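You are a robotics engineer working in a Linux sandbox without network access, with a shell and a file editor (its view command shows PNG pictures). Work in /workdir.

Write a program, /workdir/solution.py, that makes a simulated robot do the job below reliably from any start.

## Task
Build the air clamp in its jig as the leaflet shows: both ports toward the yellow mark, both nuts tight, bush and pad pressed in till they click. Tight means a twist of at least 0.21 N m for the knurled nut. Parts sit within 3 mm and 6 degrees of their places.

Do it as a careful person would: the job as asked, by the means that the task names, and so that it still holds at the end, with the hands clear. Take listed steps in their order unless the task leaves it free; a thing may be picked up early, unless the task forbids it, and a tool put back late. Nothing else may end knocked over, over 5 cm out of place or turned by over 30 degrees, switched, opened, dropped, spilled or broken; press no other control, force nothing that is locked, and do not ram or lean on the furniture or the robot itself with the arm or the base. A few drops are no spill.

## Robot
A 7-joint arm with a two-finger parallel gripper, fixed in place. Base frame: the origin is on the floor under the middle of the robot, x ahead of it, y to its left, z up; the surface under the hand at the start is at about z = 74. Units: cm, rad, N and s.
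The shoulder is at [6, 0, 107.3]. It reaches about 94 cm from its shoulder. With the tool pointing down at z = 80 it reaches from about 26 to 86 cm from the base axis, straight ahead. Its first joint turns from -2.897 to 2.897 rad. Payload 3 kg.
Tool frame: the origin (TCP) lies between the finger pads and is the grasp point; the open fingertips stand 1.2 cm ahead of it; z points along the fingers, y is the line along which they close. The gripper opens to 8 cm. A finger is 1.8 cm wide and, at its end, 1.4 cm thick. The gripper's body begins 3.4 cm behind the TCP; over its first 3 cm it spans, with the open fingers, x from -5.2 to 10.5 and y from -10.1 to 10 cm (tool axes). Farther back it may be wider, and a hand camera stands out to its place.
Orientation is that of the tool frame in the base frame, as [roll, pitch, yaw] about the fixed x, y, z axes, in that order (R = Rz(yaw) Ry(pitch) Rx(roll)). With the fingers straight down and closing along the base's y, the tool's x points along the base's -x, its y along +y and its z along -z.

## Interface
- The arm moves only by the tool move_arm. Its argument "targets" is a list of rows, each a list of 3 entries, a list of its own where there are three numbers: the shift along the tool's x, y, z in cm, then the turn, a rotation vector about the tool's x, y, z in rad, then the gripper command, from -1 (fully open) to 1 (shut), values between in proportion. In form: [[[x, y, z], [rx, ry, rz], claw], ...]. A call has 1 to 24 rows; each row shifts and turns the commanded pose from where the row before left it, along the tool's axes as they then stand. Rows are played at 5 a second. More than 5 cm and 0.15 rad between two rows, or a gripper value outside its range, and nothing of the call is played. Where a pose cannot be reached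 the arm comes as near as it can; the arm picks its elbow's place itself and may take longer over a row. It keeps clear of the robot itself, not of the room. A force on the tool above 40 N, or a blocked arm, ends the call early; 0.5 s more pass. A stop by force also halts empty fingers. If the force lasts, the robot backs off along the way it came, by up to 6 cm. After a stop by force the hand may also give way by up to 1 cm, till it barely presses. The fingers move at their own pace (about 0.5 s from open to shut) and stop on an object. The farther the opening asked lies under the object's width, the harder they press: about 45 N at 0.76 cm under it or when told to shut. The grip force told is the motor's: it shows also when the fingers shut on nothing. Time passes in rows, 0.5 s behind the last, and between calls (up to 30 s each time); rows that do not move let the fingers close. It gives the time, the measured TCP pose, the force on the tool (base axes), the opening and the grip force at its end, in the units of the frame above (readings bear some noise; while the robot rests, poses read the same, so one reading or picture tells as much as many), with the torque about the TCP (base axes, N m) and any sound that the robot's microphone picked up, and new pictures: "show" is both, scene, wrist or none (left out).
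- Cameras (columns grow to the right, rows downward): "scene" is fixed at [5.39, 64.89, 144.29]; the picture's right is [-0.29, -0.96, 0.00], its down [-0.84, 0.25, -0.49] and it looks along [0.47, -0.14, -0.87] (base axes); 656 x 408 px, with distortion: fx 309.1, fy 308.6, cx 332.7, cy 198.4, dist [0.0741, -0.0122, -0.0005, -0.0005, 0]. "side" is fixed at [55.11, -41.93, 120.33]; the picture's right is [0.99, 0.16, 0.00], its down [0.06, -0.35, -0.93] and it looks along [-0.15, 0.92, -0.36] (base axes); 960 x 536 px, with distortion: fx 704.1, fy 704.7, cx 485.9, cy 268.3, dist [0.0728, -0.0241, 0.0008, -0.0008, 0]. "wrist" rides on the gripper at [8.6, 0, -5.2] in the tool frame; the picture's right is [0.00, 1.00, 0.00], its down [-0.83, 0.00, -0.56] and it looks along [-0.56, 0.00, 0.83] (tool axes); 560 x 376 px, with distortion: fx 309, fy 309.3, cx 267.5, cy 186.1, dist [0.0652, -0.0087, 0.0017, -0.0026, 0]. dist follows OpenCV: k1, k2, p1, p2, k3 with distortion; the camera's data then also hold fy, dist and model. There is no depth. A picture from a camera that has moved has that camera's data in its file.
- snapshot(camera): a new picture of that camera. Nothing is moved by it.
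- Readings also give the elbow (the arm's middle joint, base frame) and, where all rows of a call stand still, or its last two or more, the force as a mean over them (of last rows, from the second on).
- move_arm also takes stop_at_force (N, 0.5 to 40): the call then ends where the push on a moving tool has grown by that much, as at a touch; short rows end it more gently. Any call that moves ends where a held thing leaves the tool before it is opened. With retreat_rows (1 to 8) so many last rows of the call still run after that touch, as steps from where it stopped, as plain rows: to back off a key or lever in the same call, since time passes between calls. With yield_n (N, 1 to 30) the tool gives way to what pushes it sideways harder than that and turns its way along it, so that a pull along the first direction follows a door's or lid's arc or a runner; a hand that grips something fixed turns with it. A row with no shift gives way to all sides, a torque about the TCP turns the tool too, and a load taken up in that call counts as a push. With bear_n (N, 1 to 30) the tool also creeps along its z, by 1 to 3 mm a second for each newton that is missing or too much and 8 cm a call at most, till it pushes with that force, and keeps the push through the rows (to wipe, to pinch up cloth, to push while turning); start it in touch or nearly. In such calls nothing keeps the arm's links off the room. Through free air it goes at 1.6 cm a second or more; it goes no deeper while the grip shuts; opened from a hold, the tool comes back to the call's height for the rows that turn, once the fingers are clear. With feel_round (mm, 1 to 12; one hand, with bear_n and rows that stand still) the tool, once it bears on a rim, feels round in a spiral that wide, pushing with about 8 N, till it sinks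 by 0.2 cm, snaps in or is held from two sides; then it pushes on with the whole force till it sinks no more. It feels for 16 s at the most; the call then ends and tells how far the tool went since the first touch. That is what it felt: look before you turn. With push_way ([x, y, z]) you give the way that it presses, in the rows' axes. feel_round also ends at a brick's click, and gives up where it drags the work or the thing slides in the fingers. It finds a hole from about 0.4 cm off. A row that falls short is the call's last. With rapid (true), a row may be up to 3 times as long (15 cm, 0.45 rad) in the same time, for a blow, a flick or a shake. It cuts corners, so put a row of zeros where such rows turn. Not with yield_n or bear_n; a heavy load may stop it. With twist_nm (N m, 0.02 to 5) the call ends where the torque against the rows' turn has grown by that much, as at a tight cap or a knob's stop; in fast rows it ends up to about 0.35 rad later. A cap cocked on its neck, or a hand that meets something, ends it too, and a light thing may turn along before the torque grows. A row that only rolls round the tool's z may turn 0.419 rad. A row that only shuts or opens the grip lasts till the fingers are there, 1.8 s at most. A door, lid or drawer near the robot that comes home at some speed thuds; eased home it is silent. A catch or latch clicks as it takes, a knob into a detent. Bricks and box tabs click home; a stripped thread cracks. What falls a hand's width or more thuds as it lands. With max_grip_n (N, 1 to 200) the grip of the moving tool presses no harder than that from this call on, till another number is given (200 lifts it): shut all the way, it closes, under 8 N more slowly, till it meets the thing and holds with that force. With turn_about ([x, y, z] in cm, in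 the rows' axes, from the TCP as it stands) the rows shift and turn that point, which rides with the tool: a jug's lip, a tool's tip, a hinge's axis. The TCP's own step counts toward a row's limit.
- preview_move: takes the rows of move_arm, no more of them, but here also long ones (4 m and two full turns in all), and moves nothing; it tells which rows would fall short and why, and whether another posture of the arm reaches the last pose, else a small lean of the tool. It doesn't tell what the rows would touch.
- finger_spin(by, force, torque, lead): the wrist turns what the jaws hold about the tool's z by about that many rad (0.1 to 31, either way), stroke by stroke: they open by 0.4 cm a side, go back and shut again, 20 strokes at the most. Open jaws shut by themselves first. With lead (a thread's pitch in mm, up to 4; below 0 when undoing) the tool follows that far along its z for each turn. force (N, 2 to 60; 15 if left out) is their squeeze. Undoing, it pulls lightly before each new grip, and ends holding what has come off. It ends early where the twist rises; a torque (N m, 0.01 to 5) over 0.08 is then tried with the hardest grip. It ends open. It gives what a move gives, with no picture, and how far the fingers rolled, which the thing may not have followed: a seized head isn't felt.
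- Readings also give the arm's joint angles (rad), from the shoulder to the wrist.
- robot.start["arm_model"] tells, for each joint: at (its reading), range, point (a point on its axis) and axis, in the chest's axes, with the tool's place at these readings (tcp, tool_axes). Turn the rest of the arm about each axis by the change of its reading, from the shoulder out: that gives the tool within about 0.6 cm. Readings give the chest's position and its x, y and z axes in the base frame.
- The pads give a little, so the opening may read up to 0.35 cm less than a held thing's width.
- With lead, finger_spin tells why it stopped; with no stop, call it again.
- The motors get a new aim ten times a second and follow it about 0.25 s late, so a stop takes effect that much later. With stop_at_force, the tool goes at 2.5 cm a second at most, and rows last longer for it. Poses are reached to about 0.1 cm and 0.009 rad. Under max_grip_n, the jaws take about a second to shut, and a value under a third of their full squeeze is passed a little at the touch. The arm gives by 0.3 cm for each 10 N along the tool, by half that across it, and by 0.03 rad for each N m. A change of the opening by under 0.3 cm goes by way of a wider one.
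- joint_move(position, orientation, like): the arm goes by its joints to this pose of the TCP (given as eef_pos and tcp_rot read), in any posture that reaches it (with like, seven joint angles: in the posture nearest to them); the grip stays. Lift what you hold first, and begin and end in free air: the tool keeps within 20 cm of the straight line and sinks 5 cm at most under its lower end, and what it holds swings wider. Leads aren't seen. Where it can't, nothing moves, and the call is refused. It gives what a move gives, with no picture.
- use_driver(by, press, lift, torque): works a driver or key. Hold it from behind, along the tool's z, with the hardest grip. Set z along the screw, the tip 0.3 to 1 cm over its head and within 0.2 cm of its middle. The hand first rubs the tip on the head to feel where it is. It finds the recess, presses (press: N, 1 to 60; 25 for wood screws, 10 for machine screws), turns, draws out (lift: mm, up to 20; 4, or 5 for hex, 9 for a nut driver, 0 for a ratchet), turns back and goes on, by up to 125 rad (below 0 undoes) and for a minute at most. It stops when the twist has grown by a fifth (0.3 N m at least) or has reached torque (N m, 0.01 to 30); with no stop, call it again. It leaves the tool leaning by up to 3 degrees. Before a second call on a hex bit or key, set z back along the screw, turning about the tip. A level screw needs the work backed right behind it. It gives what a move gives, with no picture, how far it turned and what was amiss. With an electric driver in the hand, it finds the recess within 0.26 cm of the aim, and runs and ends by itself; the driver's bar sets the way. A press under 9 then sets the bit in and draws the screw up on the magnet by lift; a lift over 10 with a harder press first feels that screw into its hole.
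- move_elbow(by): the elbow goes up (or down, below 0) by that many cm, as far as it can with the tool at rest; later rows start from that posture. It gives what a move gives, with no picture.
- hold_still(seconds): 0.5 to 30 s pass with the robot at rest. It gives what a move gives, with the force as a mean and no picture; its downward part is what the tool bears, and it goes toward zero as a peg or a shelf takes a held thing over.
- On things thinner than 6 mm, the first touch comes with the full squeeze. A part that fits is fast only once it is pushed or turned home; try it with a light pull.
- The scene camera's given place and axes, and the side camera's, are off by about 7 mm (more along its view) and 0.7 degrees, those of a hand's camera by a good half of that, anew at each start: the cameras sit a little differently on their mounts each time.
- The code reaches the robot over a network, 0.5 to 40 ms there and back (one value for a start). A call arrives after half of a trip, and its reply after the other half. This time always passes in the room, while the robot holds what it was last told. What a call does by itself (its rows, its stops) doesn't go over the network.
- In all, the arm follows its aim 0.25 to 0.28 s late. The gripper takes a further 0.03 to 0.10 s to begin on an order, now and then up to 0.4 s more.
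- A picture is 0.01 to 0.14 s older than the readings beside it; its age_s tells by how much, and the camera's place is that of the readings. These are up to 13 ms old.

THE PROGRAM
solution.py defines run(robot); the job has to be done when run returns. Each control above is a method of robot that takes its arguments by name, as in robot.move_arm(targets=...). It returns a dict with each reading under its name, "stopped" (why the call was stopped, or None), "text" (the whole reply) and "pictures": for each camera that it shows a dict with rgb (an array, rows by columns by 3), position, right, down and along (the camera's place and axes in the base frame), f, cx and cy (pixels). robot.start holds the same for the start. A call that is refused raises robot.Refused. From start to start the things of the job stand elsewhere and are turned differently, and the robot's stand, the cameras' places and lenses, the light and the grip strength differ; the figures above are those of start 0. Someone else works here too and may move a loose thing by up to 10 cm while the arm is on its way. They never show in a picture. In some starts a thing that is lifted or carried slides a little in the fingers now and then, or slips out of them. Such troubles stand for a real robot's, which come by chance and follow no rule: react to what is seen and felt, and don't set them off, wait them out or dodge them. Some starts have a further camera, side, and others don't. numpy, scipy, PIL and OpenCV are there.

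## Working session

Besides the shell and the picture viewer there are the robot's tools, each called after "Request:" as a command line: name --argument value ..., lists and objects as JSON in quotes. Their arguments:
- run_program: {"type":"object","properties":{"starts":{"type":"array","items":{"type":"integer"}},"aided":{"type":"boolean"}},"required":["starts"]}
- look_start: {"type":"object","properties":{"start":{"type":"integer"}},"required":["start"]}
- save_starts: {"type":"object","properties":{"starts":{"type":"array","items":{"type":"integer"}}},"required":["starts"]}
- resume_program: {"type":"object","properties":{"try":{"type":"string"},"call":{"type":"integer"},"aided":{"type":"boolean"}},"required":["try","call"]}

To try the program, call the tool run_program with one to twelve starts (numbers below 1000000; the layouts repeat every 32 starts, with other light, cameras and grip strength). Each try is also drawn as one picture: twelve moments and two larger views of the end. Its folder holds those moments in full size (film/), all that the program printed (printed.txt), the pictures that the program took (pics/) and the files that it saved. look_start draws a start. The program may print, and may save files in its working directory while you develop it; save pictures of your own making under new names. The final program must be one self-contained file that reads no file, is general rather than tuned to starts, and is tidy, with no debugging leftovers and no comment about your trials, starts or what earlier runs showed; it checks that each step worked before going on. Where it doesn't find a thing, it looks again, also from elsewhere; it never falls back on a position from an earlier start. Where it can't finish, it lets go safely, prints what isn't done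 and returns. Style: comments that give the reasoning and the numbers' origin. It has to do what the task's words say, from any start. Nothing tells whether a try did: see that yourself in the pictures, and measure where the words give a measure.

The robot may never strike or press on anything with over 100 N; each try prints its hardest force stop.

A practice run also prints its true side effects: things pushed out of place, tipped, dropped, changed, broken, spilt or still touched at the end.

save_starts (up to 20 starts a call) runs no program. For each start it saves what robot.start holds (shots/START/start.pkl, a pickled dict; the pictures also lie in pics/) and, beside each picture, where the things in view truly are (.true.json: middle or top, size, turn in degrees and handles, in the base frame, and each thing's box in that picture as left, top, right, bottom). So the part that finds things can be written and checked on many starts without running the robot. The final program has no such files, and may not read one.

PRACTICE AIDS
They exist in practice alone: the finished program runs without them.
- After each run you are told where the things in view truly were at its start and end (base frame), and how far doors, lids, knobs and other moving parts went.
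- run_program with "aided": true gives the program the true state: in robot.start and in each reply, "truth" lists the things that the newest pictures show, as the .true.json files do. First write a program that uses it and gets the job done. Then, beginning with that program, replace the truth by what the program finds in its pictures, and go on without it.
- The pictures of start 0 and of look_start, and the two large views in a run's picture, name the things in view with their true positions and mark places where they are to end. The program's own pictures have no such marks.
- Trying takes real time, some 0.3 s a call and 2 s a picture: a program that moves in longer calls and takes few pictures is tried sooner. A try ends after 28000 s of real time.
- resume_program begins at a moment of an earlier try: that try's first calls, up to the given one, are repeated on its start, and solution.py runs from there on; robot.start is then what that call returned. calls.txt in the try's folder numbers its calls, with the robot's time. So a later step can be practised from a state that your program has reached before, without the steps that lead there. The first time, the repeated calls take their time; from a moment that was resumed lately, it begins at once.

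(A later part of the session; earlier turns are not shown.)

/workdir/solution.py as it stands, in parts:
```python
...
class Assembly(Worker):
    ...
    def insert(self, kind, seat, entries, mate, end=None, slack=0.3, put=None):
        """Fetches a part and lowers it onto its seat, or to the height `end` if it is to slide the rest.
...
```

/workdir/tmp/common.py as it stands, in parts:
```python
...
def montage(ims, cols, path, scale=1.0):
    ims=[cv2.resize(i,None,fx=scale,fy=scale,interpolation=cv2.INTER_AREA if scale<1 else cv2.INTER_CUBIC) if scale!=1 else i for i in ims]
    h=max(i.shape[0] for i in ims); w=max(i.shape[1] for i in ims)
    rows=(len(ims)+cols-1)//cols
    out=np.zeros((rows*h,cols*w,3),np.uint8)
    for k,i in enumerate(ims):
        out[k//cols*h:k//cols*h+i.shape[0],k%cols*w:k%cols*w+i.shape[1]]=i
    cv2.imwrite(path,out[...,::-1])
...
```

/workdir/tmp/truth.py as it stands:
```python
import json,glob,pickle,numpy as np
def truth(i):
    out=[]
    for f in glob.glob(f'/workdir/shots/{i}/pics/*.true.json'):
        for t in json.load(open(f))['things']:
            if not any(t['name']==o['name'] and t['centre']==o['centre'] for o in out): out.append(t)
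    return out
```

View /workdir/tmp/o.png

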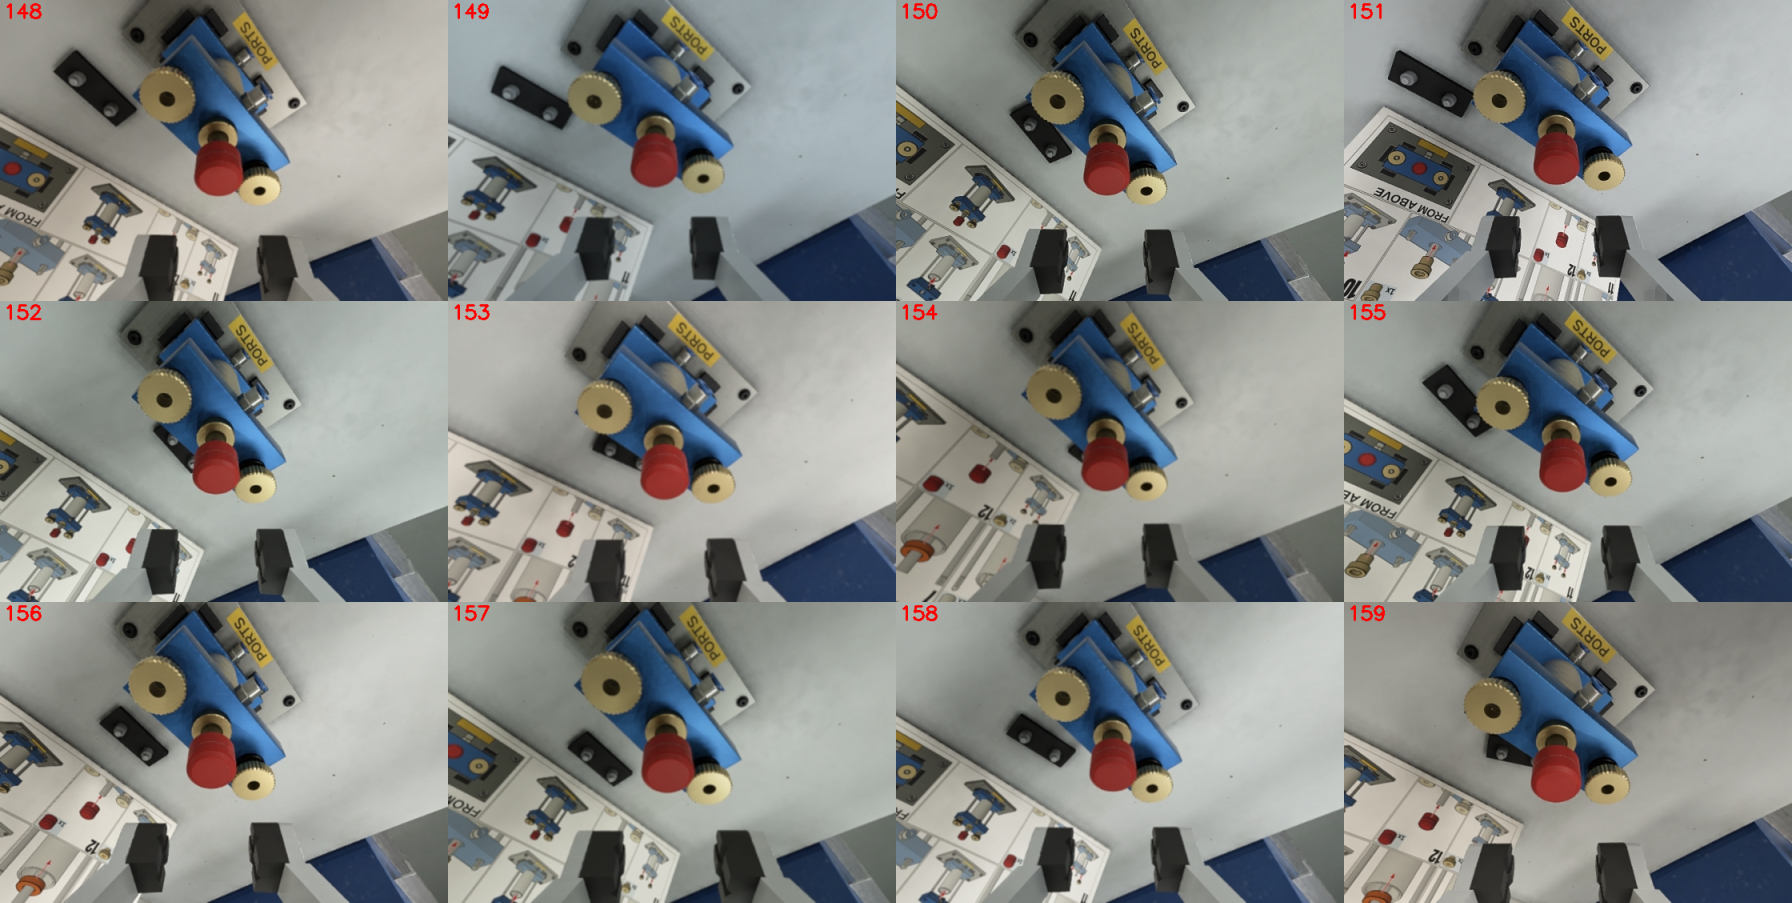

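Request:
run_program --starts '[160,161,162,163,164,165,166,167,168,169,170,171]'

```text
start 160: the program ran to its end; ended at 1010 s after 488 calls; force stops 0; side effects: none; picture: runs/043_start160/film.png
truly, at the start (base frame, cm): rear end block middle [32.3, 65.2, 80.6], turned 78.0 degrees; buffer ring middle [38.7, 57.0, 74.4], turned 3.0 degrees; cylinder barrel middle [41.4, 29.5, 78.0], turned -158.0 degrees; piston rod middle [21.5, 51.7, 80.3], turned 136.0 degrees; stroke spacer middle [60.7, 27.0, 75.0], turned -82.0 degrees; buffer ring middle [47.9, 55.6, 74.4], turned 137.0 degrees; front end block middle [65.3, 32.6, 75.3], turned 131.0 degrees; flat washer middle [56.0, 53.6, 76.0], turned -69.0 degrees; flat washer middle [57.6, 49.5, 76.0], turned -69.0 degrees; rod bush middle [31.0, 51.1, 75.1], turned 93.0 degrees; pressure pad middle [80.5, 37.9, 75.0], turned 173.0 degrees; knurled nut middle [61.2, 43.3, 74.9], turned 20.0 degrees; knurled nut middle [71.7, 38.6, 74.9], turned 58.0 degrees; washer holder middle [56.8, 51.5, 75.2], turned -69.0 degrees
truly, at the end (base frame, cm): rear end block middle [49.2, 41.5, 81.6], turned -45.0 degrees; buffer ring middle [49.9, 42.1, 78.0], turned -10.0 degrees; cylinder barrel middle [49.8, 42.1, 81.0], turned -151.0 degrees; piston rod middle [49.8, 42.0, 84.7], turned 113.0 degrees; stroke spacer middle [49.8, 42.0, 81.0], turned -36.0 degrees; buffer ring middle [49.8, 42.1, 82.4], turned 173.0 degrees; front end block middle [49.2, 41.4, 85.7], turned -45.0 degrees; flat washer middle [46.7, 45.1, 87.2], turned -74.0 degrees; flat washer middle [52.9, 39.0, 87.2], turned -174.0 degrees; rod bush middle [49.8, 42.0, 86.8], turned 78.0 degrees; pressure pad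 middle [49.8, 42.0, 91.0], turned -143.0 degrees; knurled nut middle [53.0, 39.0, 88.3], turned 24.0 degrees; knurled nut middle [46.7, 45.2, 88.3], turned 141.0 degrees; washer holder middle [56.8, 51.5, 75.2], turned -70.0 degrees; leaflet middle [71.8, 64.5, 87.3], turned -44.0 degrees

start 161: the program ran to its end; ended at 1164 s after 567 calls; force stops 0; side effects: none; picture: runs/043_start161/film.png
truly, at the start (base frame, cm): rear end block middle [39.3, 56.8, 80.6], turned 148.0 degrees; buffer ring middle [38.5, 40.8, 74.4], turned 61.0 degrees; cylinder barrel middle [54.6, 54.9, 78.0], turned -102.0 degrees; piston rod middle [23.9, 49.4, 80.3], turned -35.0 degrees; stroke spacer middle [30.7, 35.0, 75.0], turned -144.0 degrees; buffer ring middle [50.0, 13.0, 74.4], turned -154.0 degrees; front end block middle [75.7, 31.4, 75.3], turned -66.0 degrees; flat washer middle [65.5, 43.6, 76.0], turned -43.0 degrees; flat washer middle [68.7, 40.6, 76.0], turned -43.0 degrees; rod bush middle [43.1, 27.9, 75.1], turned -107.0 degrees; pressure pad middle [38.4, 31.9, 75.0], turned 140.0 degrees; knurled nut middle [70.0, 23.5, 74.9], turned -53.0 degrees; knurled nut middle [74.5, 11.7, 74.9], turned -99.0 degrees
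truly, at the end (base frame, cm): rear end block middle [56.3, 34.4, 81.6], turned -44.0 degrees; buffer ring middle [57.0, 35.0, 82.4], turned 45.0 degrees; cylinder barrel middle [56.9, 35.0, 81.0], turned -105.0 degrees; piston rod middle [57.0, 35.0, 84.7], turned -65.0 degrees; stroke spacer middle [57.0, 35.0, 81.0], turned -165.0 degrees; buffer ring middle [56.9, 35.0, 78.0], turned 22.0 degrees; front end block middle [56.3, 34.4, 85.7], turned -44.0 degrees; flat washer middle [60.1, 31.9, 87.2], turned -135.0 degrees; flat washer middle [53.8, 38.0, 87.2], turned 57.0 degrees; rod bush middle [56.9, 35.0, 86.8], turned -57.0 degrees; pressure pad middle [57.0, 35.0, 91.0], turned 135.0 degrees; knurled nut middle [60.1, 31.9, 88.3], turned 26.0 degrees; knurled nut middle [53.8, 38.1, 88.3], turned 10.0 degrees; washer holder middle [67.1, 42.1, 75.2], turned -43.0 degrees; leaflet middle [87.2, 47.7, 87.3], turned -46.0 degrees
bush: the bush is not where it was.

start 162: the program ran to its end; ended at 1067 s after 530 calls; force stops 0; side effects: none; picture: runs/043_start162/film.png
truly, at the start (base frame, cm): rear end block middle [40.9, 68.0, 80.6], turned -42.0 degrees; buffer ring middle [51.8, 25.8, 74.4], turned -60.0 degrees; cylinder barrel middle [51.5, 59.4, 78.0], turned -4.0 degrees; piston rod middle [34.5, 36.5, 80.3], turned 99.0 degrees; stroke spacer middle [50.4, 33.1, 75.0], turned 48.0 degrees; buffer ring middle [27.9, 47.1, 74.4], turned -91.0 degrees; front end block middle [66.9, 11.7, 75.3], turned -143.0 degrees; flat washer middle [63.6, 50.6, 76.0], turned -45.0 degrees; flat washer middle [66.7, 47.5, 76.0], turned -45.0 degrees; rod bush middle [37.9, 53.6, 75.1], turned -79.0 degrees; pressure pad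 middle [73.2, 24.1, 75.0], turned 25.0 degrees; knurled nut middle [75.2, 34.1, 74.9], turned 78.0 degrees; knurled nut middle [63.2, 25.4, 74.9], turned 92.0 degrees
truly, at the end (base frame, cm): rear end block middle [56.3, 41.5, 81.6], turned -44.0 degrees; buffer ring middle [56.9, 42.1, 78.0], turned 158.0 degrees; cylinder barrel middle [56.9, 42.1, 81.0], turned -10.0 degrees; piston rod middle [56.9, 42.1, 84.7], turned 80.0 degrees; stroke spacer middle [56.9, 42.1, 81.0], turned 43.0 degrees; buffer ring middle [56.9, 42.2, 82.4], turned -130.0 degrees; front end block middle [56.3, 41.5, 85.7], turned -45.0 degrees; flat washer middle [60.0, 39.0, 87.2], turned -180.0 degrees; flat washer middle [53.8, 45.2, 87.2], turned -135.0 degrees; rod bush middle [56.9, 42.1, 86.8], turned -103.0 degrees; pressure pad middle [56.9, 42.1, 91.0], turned 42.0 degrees; knurled nut middle [53.8, 45.2, 88.3], turned 160.0 degrees; knurled nut middle [60.1, 39.0, 88.3], turned -170.0 degrees; washer holder middle [65.2, 49.1, 75.2], turned -45.0 degrees; leaflet middle [72.3, 70.4, 87.3], turned -42.0 degrees
second ring: the ring is not where it was.

start 163: the program ran to its end; ended at 987 s after 504 calls; force stops 0; side effects: none; picture: runs/043_start163/film.png
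truly, at the start (base frame, cm): rear end block middle [35.8, 67.1, 80.6], turned 110.0 degrees; buffer ring middle [21.2, 49.7, 74.4], turned 77.0 degrees; cylinder barrel middle [50.9, 58.9, 78.0], turned -6.0 degrees; piston rod middle [22.8, 63.0, 80.3], turned 112.0 degrees; stroke spacer middle [55.0, 26.5, 75.0], turned -91.0 degrees; buffer ring middle [34.2, 40.2, 74.4], turned 66.0 degrees; front end block middle [59.7, 9.8, 75.3], turned 49.0 degrees; flat washer middle [62.9, 47.8, 76.0], turned -64.0 degrees; flat washer middle [64.8, 43.9, 76.0], turned -64.0 degrees; rod bush middle [21.3, 40.3, 75.1], turned 148.0 degrees; pressure pad middle [35.5, 47.9, 75.0], turned -172.0 degrees; knurled nut middle [42.1, 19.7, 74.9], turned -173.0 degrees; knurled nut middle [44.7, 29.7, 74.9], turned 61.0 degrees
truly, at the end (base frame, cm): rear end block middle [49.2, 41.5, 81.6], turned -45.0 degrees; buffer ring middle [49.8, 42.1, 82.4], turned 55.0 degrees; cylinder barrel middle [49.9, 42.1, 81.0], turned -14.0 degrees; piston rod middle [49.8, 42.1, 84.7], turned 69.0 degrees; stroke spacer middle [49.9, 42.0, 81.0], turned -72.0 degrees; buffer ring middle [49.9, 42.1, 78.0], turned 90.0 degrees; front end block middle [49.2, 41.5, 85.7], turned -45.0 degrees; flat washer middle [46.7, 45.2, 87.2], turned -60.0 degrees; flat washer middle [52.9, 39.0, 87.2], turned -46.0 degrees; rod bush middle [49.8, 42.1, 86.8], turned 123.0 degrees; pressure pad middle [49.8, 42.1, 91.0], turned 163.0 degrees; knurled nut middle [53.0, 39.0, 88.3], turned -78.0 degrees; knurled nut middle [46.7, 45.2, 88.3], turned 137.0 degrees; washer holder middle [63.8, 45.8, 75.2], turned -63.0 degrees; leaflet middle [73.5, 62.3, 87.3], turned -49.0 degrees
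truly, parts that move: top tool cabinet drawer slides from 0 (shut) to 375 (open) mm: 0 at the start, 0 to 0 on the way, 0 at the end
front block: the front block is not where it was.

start 164: the program ran to its end; ended at 1004 s after 493 calls; force stops 0; side effects: none; picture: runs/043_start164/film.png
truly, at the start (base frame, cm): rear end block middle [31.3, 54.7, 80.6], turned 64.0 degrees; buffer ring middle [43.6, 65.7, 74.4], turned -85.0 degrees; cylinder barrel middle [41.4, 32.1, 78.0], turned -27.0 degrees; piston rod middle [45.9, 57.4, 80.3], turned -59.0 degrees; stroke spacer middle [51.7, 8.5, 75.0], turned 64.0 degrees; buffer ring middle [52.4, 59.8, 74.4], turned -169.0 degrees; front end block middle [71.6, 31.5, 75.3], turned -80.0 degrees; flat washer middle [59.4, 49.2, 76.0], turned -53.0 degrees; flat washer middle [62.1, 45.7, 76.0], turned -53.0 degrees; rod bush middle [78.9, 37.0, 75.1], turned -53.0 degrees; pressure pad middle [53.0, 20.4, 75.0], turned -44.0 degrees; knurled nut middle [69.8, 19.3, 74.9], turned 7.0 degrees; knurled nut middle [70.1, 45.6, 74.9], turned 131.0 degrees
truly, at the end (base frame, cm): rear end block middle [52.7, 37.9, 81.6], turned -45.0 degrees; buffer ring middle [53.4, 38.6, 78.0], turned -113.0 degrees; cylinder barrel middle [53.3, 38.5, 81.0], turned -28.0 degrees; piston rod middle [53.3, 38.6, 84.7], turned -83.0 degrees; stroke spacer middle [53.3, 38.6, 81.0], turned 94.0 degrees; buffer ring middle [53.3, 38.6, 82.4], turned -165.0 degrees; front end block middle [52.7, 38.0, 85.7], turned -45.0 degrees; flat washer middle [50.2, 41.7, 87.2], turned -54.0 degrees; flat washer middle [56.4, 35.5, 87.2], turned -153.0 degrees; rod bush middle [53.3, 38.6, 86.8], turned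 -7.0 degrees; pressure pad middle [53.3, 38.6, 91.0], turned -25.0 degrees; knurled nut middle [50.2, 41.6, 88.3], turned 82.0 degrees; knurled nut middle [56.5, 35.4, 88.3], turned -103.0 degrees; washer holder middle [60.7, 47.5, 75.2], turned -53.0 degrees; leaflet middle [73.9, 61.6, 87.3], turned -45.0 degrees

start 165: the program ran to its end; ended at 1080 s after 536 calls; force stops 0; side effects: none; picture: runs/043_start165/film.png
truly, at the start (base frame, cm): rear end block middle [42.1, 42.5, 80.6], turned -44.0 degrees; buffer ring middle [42.9, 29.3, 74.4], turned -127.0 degrees; cylinder barrel middle [43.6, 57.6, 78.0], turned -68.0 degrees; piston rod middle [52.5, 24.1, 80.3], turned -111.0 degrees; stroke spacer middle [60.0, 51.2, 75.0], turned 61.0 degrees; buffer ring middle [51.0, 11.9, 74.4], turned 163.0 degrees; front end block middle [79.1, 27.2, 75.3], turned -135.0 degrees; flat washer middle [66.2, 40.1, 76.0], turned -45.0 degrees; flat washer middle [69.4, 37.0, 76.0], turned -45.0 degrees; rod bush middle [70.2, 19.7, 75.1], turned -35.0 degrees; pressure pad middle [84.1, 19.7, 75.0], turned -48.0 degrees; knurled nut middle [56.8, 16.3, 74.9], turned 92.0 degrees; knurled nut middle [64.7, 7.9, 74.9], turned 33.0 degrees
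truly, at the end (base frame, cm): rear end block middle [59.9, 30.9, 81.6], turned -45.0 degrees; buffer ring middle [60.5, 31.4, 82.4], turned -134.0 degrees; cylinder barrel middle [60.5, 31.4, 81.0], turned -73.0 degrees; piston rod middle [60.5, 31.4, 84.7], turned -107.0 degrees; stroke spacer middle [60.5, 31.4, 81.0], turned 73.0 degrees; buffer ring middle [60.5, 31.4, 78.0], turned 26.0 degrees; front end block middle [59.9, 30.8, 85.7], turned -45.0 degrees; flat washer middle [63.6, 28.2, 87.2], turned -159.0 degrees; flat washer middle [57.4, 34.5, 87.2], turned -137.0 degrees; rod bush middle [60.5, 31.4, 86.8], turned -49.0 degrees; pressure pad middle [60.5, 31.4, 91.0], turned -34.0 degrees; knurled nut middle [57.4, 34.6, 88.3], turned 173.0 degrees; knurled nut middle [63.6, 28.3, 88.3], turned 147.0 degrees; washer holder middle [67.8, 38.5, 75.2], turned -45.0 degrees; leaflet middle [78.4, 53.3, 87.3], turned -43.0 degrees

start 166: the program ran to its end; ended at 1067 s after 518 calls; force stops 0; side effects: none; picture: runs/043_start166/film.png
truly, at the start (base frame, cm): rear end block middle [31.1, 64.1, 80.6], turned -1.0 degrees; buffer ring middle [56.7, 45.5, 74.4], turned 166.0 degrees; cylinder barrel middle [37.8, 53.6, 78.0], turned 53.0 degrees; piston rod middle [28.1, 43.5, 80.3], turned 100.0 degrees; stroke spacer middle [55.3, 20.2, 75.0], turned 79.0 degrees; buffer ring middle [63.2, 51.9, 74.4], turned -135.0 degrees; front end block middle [81.0, 36.1, 75.3], turned -171.0 degrees; flat washer middle [50.6, 56.5, 76.0], turned -21.0 degrees; flat washer middle [54.7, 55.0, 76.0], turned -21.0 degrees; rod bush middle [39.6, 34.2, 75.1], turned 173.0 degrees; pressure pad middle [72.3, 31.1, 75.0], turned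 -36.0 degrees; knurled nut middle [40.9, 26.7, 74.9], turned 4.0 degrees; knurled nut middle [64.0, 26.2, 74.9], turned -84.0 degrees
truly, at the end (base frame, cm): rear end block middle [45.7, 45.0, 81.6], turned -45.0 degrees; buffer ring middle [46.3, 45.6, 78.0], turned -172.0 degrees; cylinder barrel middle [46.3, 45.6, 81.0], turned 45.0 degrees; piston rod middle [46.3, 45.6, 84.7], turned 82.0 degrees; stroke spacer middle [46.3, 45.6, 81.0], turned 103.0 degrees; buffer ring middle [46.3, 45.6, 82.4], turned -103.0 degrees; front end block middle [45.7, 45.0, 85.7], turned -46.0 degrees; flat washer middle [49.4, 42.4, 87.2], turned -21.0 degrees; flat washer middle [43.2, 48.7, 87.2], turned -102.0 degrees; rod bush middle [46.3, 45.6, 86.8], turned 177.0 degrees; pressure pad middle [46.3, 45.6, 91.0], turned -21.0 degrees; knurled nut middle [43.2, 48.7, 88.3], turned 49.0 degrees; knurled nut middle [49.4, 42.5, 88.3], turned 47.0 degrees; washer holder middle [52.7, 55.7, 75.2], turned -21.0 degrees; leaflet middle [66.8, 68.6, 87.3], turned -42.0 degrees

start 167: the program ran to its end; ended at 1105 s after 546 calls; force stops 0; side effects: none; picture: runs/043_start167/film.png
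truly, at the start (base frame, cm): rear end block middle [37.3, 60.6, 80.6], turned -105.0 degrees; buffer ring middle [51.8, 25.5, 74.4], turned -147.0 degrees; cylinder barrel middle [48.2, 19.9, 78.0], turned 151.0 degrees; piston rod middle [22.5, 42.2, 80.3], turned -86.0 degrees; stroke spacer middle [65.0, 30.0, 75.0], turned -143.0 degrees; buffer ring middle [30.4, 34.9, 74.4], turned -149.0 degrees; front end block middle [69.3, 14.9, 75.3], turned 137.0 degrees; flat washer middle [56.3, 49.6, 76.0], turned -33.0 degrees; flat washer middle [60.0, 47.2, 76.0], turned -33.0 degrees; rod bush middle [40.7, 18.9, 75.1], turned 54.0 degrees; pressure pad middle [79.7, 33.3, 75.0], turned 136.0 degrees; knurled nut middle [41.5, 29.4, 74.9], turned 119.0 degrees; knurled nut middle [61.6, 25.6, 74.9], turned -4.0 degrees
truly, at the end (base frame, cm): rear end block middle [52.8, 37.9, 81.6], turned -46.0 degrees; buffer ring middle [53.5, 38.5, 82.4], turned -136.0 degrees; cylinder barrel middle [53.4, 38.5, 81.0], turned 171.0 degrees; piston rod middle [53.4, 38.5, 84.7], turned -121.0 degrees; stroke spacer middle [53.5, 38.6, 81.0], turned -152.0 degrees; buffer ring middle [53.4, 38.5, 78.0], turned 26.0 degrees; front end block middle [52.8, 38.0, 85.7], turned -46.0 degrees; flat washer middle [56.5, 35.4, 87.2], turned 34.0 degrees; flat washer middle [50.3, 41.7, 87.2], turned 21.0 degrees; rod bush middle [53.4, 38.5, 86.8], turned 71.0 degrees; pressure pad middle [53.4, 38.5, 91.0], turned 151.0 degrees; knurled nut middle [50.3, 41.7, 88.3], turned -177.0 degrees; knurled nut middle [56.5, 35.4, 88.3], turned 91.0 degrees; washer holder middle [58.1, 48.4, 75.2], turned -33.0 degrees; leaflet middle [68.2, 59.5, 87.3], turned -43.0 degrees

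start 168: the program ran to its end; ended at 1087 s after 542 calls; force stops 0; side effects: none; picture: runs/043_start168/film.png
truly, at the start (base frame, cm): rear end block middle [44.0, 59.4, 80.6], turned -140.0 degrees; buffer ring middle [28.8, 39.4, 74.4], turned 76.0 degrees; cylinder barrel middle [32.9, 53.1, 78.0], turned -71.0 degrees; piston rod middle [31.3, 68.0, 80.3], turned -87.0 degrees; stroke spacer middle [56.7, 15.6, 75.0], turned -80.0 degrees; buffer ring middle [34.8, 35.6, 74.4], turned -15.0 degrees; front end block middle [64.6, 28.6, 75.3], turned 44.0 degrees; flat washer middle [63.7, 44.3, 76.0], turned -70.0 degrees; flat washer middle [65.2, 40.1, 76.0], turned -70.0 degrees; rod bush middle [23.7, 45.8, 75.1], turned 162.0 degrees; pressure pad middle [36.0, 44.4, 75.0], turned -174.0 degrees; knurled nut middle [53.7, 24.4, 74.9], turned 118.0 degrees; knurled nut middle [40.8, 25.0, 74.9], turned -154.0 degrees
truly, at the end (base frame, cm): rear end block middle [49.2, 41.5, 81.6], turned -44.0 degrees; buffer ring middle [49.9, 42.1, 82.4], turned 57.0 degrees; cylinder barrel middle [49.9, 42.1, 81.0], turned -87.0 degrees; piston rod middle [49.9, 42.1, 84.7], turned -118.0 degrees; stroke spacer middle [49.9, 42.0, 81.0], turned -55.0 degrees; buffer ring middle [49.9, 42.1, 78.0], turned 6.0 degrees; front end block middle [49.3, 41.5, 85.7], turned -45.0 degrees; flat washer middle [46.8, 45.1, 87.2], turned -49.0 degrees; flat washer middle [53.0, 39.0, 87.2], turned -37.0 degrees; rod bush middle [49.9, 42.1, 86.8], turned 138.0 degrees; pressure pad middle [49.9, 42.1, 91.0], turned -108.0 degrees; knurled nut middle [46.7, 45.2, 88.3], turned -172.0 degrees; knurled nut middle [53.0, 39.0, 88.3],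 turned -48.0 degrees; washer holder middle [64.4, 42.2, 75.2], turned -70.0 degrees; leaflet middle [76.5, 51.6, 87.3], turned -44.0 degrees
truly, parts that move: top tool cabinet drawer slides from 0 (shut) to 375 (open) mm: 0 at the start, 0 to 0 on the way, 0 at the end
piston: stopped on the way: stopped in row 1: the held thing left the tool; the commanded pose is now the measured one.

start 169: the program ran to its end; ended at 1106 s after 555 calls; force stops 0; side effects: none; picture: runs/043_start169/film.png
truly, at the start (base frame, cm): rear end block middle [34.9, 79.7, 80.6], turned -73.0 degrees; buffer ring middle [25.1, 66.1, 74.4], turned -54.0 degrees; cylinder barrel middle [69.6, 44.5, 78.0], turned -62.0 degrees; piston rod middle [31.9, 42.3, 80.3], turned -146.0 degrees; stroke spacer middle [56.0, 26.6, 75.0], turned -127.0 degrees; buffer ring middle [39.2, 63.0, 74.4], turned 72.0 degrees; front end block middle [71.2, 28.0, 75.3], turned 109.0 degrees; flat washer middle [63.1, 55.2, 76.0], turned -58.0 degrees; flat washer middle [65.4, 51.5, 76.0], turned -58.0 degrees; rod bush middle [58.8, 39.5, 75.1], turned -106.0 degrees; pressure pad middle [35.2, 36.0, 75.0], turned -170.0 degrees; knurled nut middle [59.4, 61.4, 74.9], turned 68.0 degrees; knurled nut middle [49.6, 57.4, 74.9], turned 4.0 degrees
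truly, at the end (base frame, cm): rear end block middle [49.2, 48.6, 81.6], turned -45.0 degrees; buffer ring middle [49.8, 49.2, 78.0], turned -59.0 degrees; cylinder barrel middle [49.8, 49.2, 81.0], turned -57.0 degrees; piston rod middle [49.8, 49.2, 84.7], turned -162.0 degrees; stroke spacer middle [49.8, 49.3, 81.0], turned -112.0 degrees; buffer ring middle [49.8, 49.2, 82.4], turned 56.0 degrees; front end block middle [49.2, 48.6, 85.7], turned -45.0 degrees; flat washer middle [52.9, 46.1, 87.2], turned -47.0 degrees; flat washer middle [46.7, 52.3, 87.2], turned -36.0 degrees; rod bush middle [49.8, 49.2, 86.8], turned -131.0 degrees; pressure pad middle [49.8, 49.2, 91.0], turned -177.0 degrees; knurled nut middle [52.9, 46.1, 88.3], turned -143.0 degrees; knurled nut middle [46.7, 52.3, 88.3], turned 105.0 degrees; washer holder middle [64.1, 53.4, 75.2], turned -58.0 degrees; leaflet middle [73.0, 69.0, 87.3], turned -47.0 degrees

start 170: the program ran to its end; ended at 1152 s after 583 calls; force stops 0; side effects: none; picture: runs/043_start170/film.png
truly, at the start (base frame, cm): rear end block middle [33.5, 61.4, 80.6], turned -149.0 degrees; buffer ring middle [31.8, 28.5, 74.4], turned -58.0 degrees; cylinder barrel middle [35.9, 36.5, 78.0], turned -4.0 degrees; piston rod middle [26.7, 50.0, 80.3], turned -49.0 degrees; stroke spacer middle [22.9, 45.7, 75.0], turned -105.0 degrees; buffer ring middle [20.3, 64.6, 74.4], turned -138.0 degrees; front end block middle [66.6, 37.1, 75.3], turned -123.0 degrees; flat washer middle [49.9, 59.5, 76.0], turned -39.0 degrees; flat washer middle [53.3, 56.7, 76.0], turned -39.0 degrees; rod bush middle [31.9, 46.1, 75.1], turned -38.0 degrees; pressure pad middle [39.0, 29.6, 75.0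], turned -161.0 degrees; knurled nut middle [57.4, 21.5, 74.9], turned -4.0 degrees; knurled nut middle [66.8, 25.8, 74.9], turned -169.0 degrees; washer holder middle [51.6, 58.1, 75.2], turned -39.0 degrees
truly, at the end (base frame, cm): rear end block middle [45.8, 45.0, 81.6], turned -45.0 degrees; buffer ring middle [46.4, 45.6, 78.0], turned 117.0 degrees; cylinder barrel middle [46.3, 45.6, 81.0], turned -5.0 degrees; piston rod middle [46.3, 45.6, 84.7], turned -73.0 degrees; stroke spacer middle [46.3, 45.6, 81.0], turned -131.0 degrees; buffer ring middle [46.3, 45.6, 82.4], turned -145.0 degrees; front end block middle [45.7, 45.0, 85.7], turned -45.0 degrees; flat washer middle [43.2, 48.7, 87.2], turned -53.0 degrees; flat washer middle [49.4, 42.5, 87.2], turned -35.0 degrees; rod bush middle [46.3, 45.6, 86.8], turned -84.0 degrees; pressure pad middle [46.3, 45.6, 91.0], turned -156.0 degrees; knurled nut middle [43.3, 48.7, 88.3], turned 71.0 degrees; knurled nut middle [49.5, 42.5, 88.3], turned -58.0 degrees; washer holder middle [51.6, 58.2, 75.2], turned -40.0 degrees; leaflet middle [62.9, 71.1, 87.3], turned -41.0 degrees

start 171: the program ran to its end; ended at 1007 s after 504 calls; force stops 0; side effects: none; picture: runs/043_start171/film.png
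truly, at the start (base frame, cm): rear end block middle [27.4, 76.3, 80.6], turned 136.0 degrees; buffer ring middle [2.8, 59.8, 74.4], turned 61.0 degrees; cylinder barrel middle [4.4, 79.4, 78.0], turned 128.0 degrees; piston rod middle [12.1, 42.6, 80.3], turned 42.0 degrees; stroke spacer middle [10.6, 54.7, 75.0], turned -133.0 degrees; buffer ring middle [43.9, 51.8, 74.4], turned 40.0 degrees; front end block middle [62.5, 47.7, 75.3], turned 130.0 degrees; flat washer middle [36.9, 61.5, 76.0], turned -31.0 degrees; flat washer middle [40.7, 59.2, 76.0], turned -31.0 degrees; rod bush middle [16.9, 70.0, 75.1], turned -132.0 degrees; pressure pad middle [21.1, 48.7, 75.0], turned -30.0 degrees; knurled nut middle [26.0, 33.4, 74.9], turned 108.0 degrees; knurled nut middle [22.6, 41.4, 74.9], turned -58.0 degrees
truly, at the end (base frame, cm): rear end block middle [28.0, 55.6, 81.6], turned -45.0 degrees; buffer ring middle [28.6, 56.1, 78.0], turned -1.0 degrees; cylinder barrel middle [28.6, 56.1, 81.0], turned 84.0 degrees; piston rod middle [28.6, 56.1, 84.7], turned 25.0 degrees; stroke spacer middle [28.7, 56.1, 81.0], turned -158.0 degrees; buffer ring middle [28.7, 56.1, 82.4], turned 41.0 degrees; front end block middle [28.0, 55.5, 85.7], turned -45.0 degrees; flat washer middle [31.7, 53.0, 87.2], turned -116.0 degrees; flat washer middle [25.5, 59.2, 87.2], turned -67.0 degrees; rod bush middle [28.6, 56.1, 86.8], turned -126.0 degrees; pressure pad middle [28.6, 56.1, 91.0], turned 34.0 degrees; knurled nut middle [25.5, 59.3, 88.3], turned 163.0 degrees; knurled nut middle [31.8, 53.0, 88.3], turned -3.0 degrees; washer holder middle [38.8, 60.3, 75.2], turned -31.0 degrees; leaflet middle [48.7, 78.4, 87.3], turned -44.0 degrees
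truly, parts that move: top tool cabinet drawer slides from 0 (shut) to 375 (open) mm: 0 at the start, 0 to 0 on the way, 0 at the end
```

```bash
cd /workdir; grep -H . runs/04[23]*/printed.txt | cut -c1-130; cmp solution.py runs/043_start171/solution.py && echo same
python3 - <<'E'
import sys,glob,cv2
sys.path.insert(0,'/workdir/tmp')
from common import montage
ims=[]
for d in sorted(glob.glob('/workdir/runs/043*')):
    f=sorted(glob.glob(d+'/pics/*wrist.png') or glob.glob(d+'/pics/*wrist.jpg'))
    im=cv2.imread(f[-1])[...,::-1].copy(); cv2.putText(im,d[-3:],(4,22),0,0.8,(255,0,0),2); ims.append(im)
montage(ims,4,'/workdir/tmp/o.png',0.8)
E
```

```text
runs/042_start153/printed.txt:barrel: stopped on the way: stopped in row 7: the held thing left the tool; the commanded pose is no
runs/042_start154/printed.txt:rear block: stopped on the way: stopped in row 3: the held thing left the tool; the commanded pose i
runs/042_start158/printed.txt:rear block: stopped on the way: stopped in row 2: the held thing left the tool; the commanded pose i
runs/042_start158/printed.txt:bush: the bush is not where it was.
runs/042_start159/printed.txt:barrel: the barrel is not where it was.
runs/043_start161/printed.txt:bush: the bush is not where it was.
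runs/043_start162/printed.txt:second ring: the ring is not where it was.
runs/043_start163/printed.txt:front block: the front block is not where it was.
runs/043_start168/printed.txt:piston: stopped on the way: stopped in row 1: the held thing left the tool; the commanded pose is no
same
```

View /workdir/tmp/o.png

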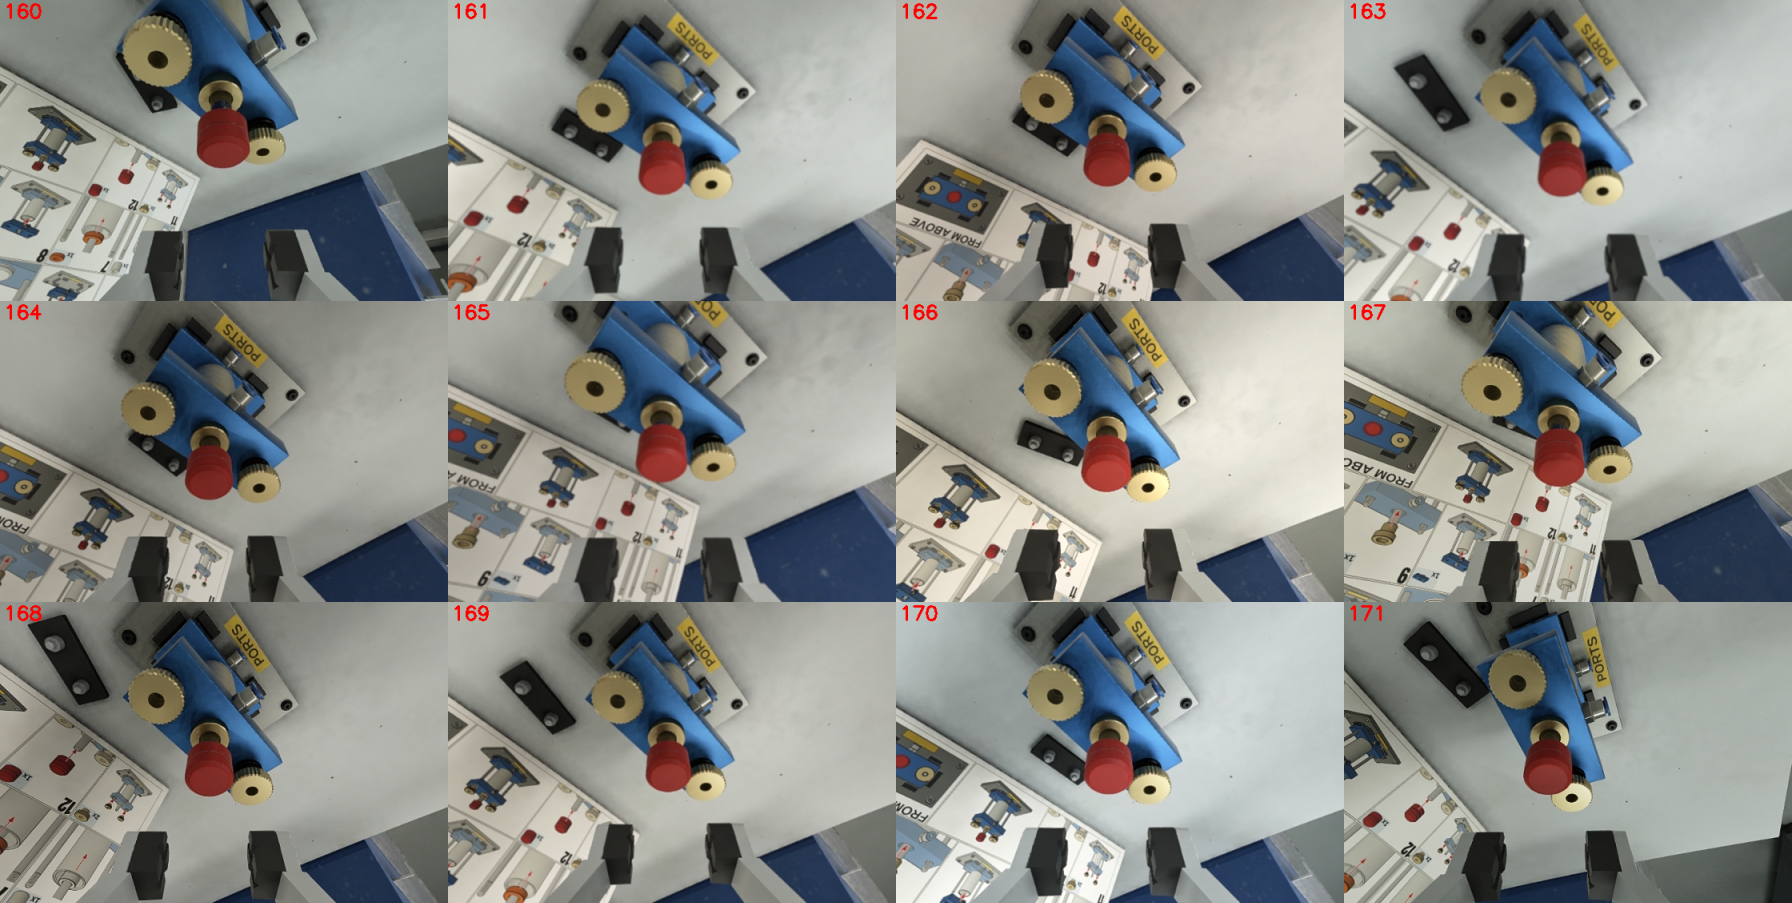

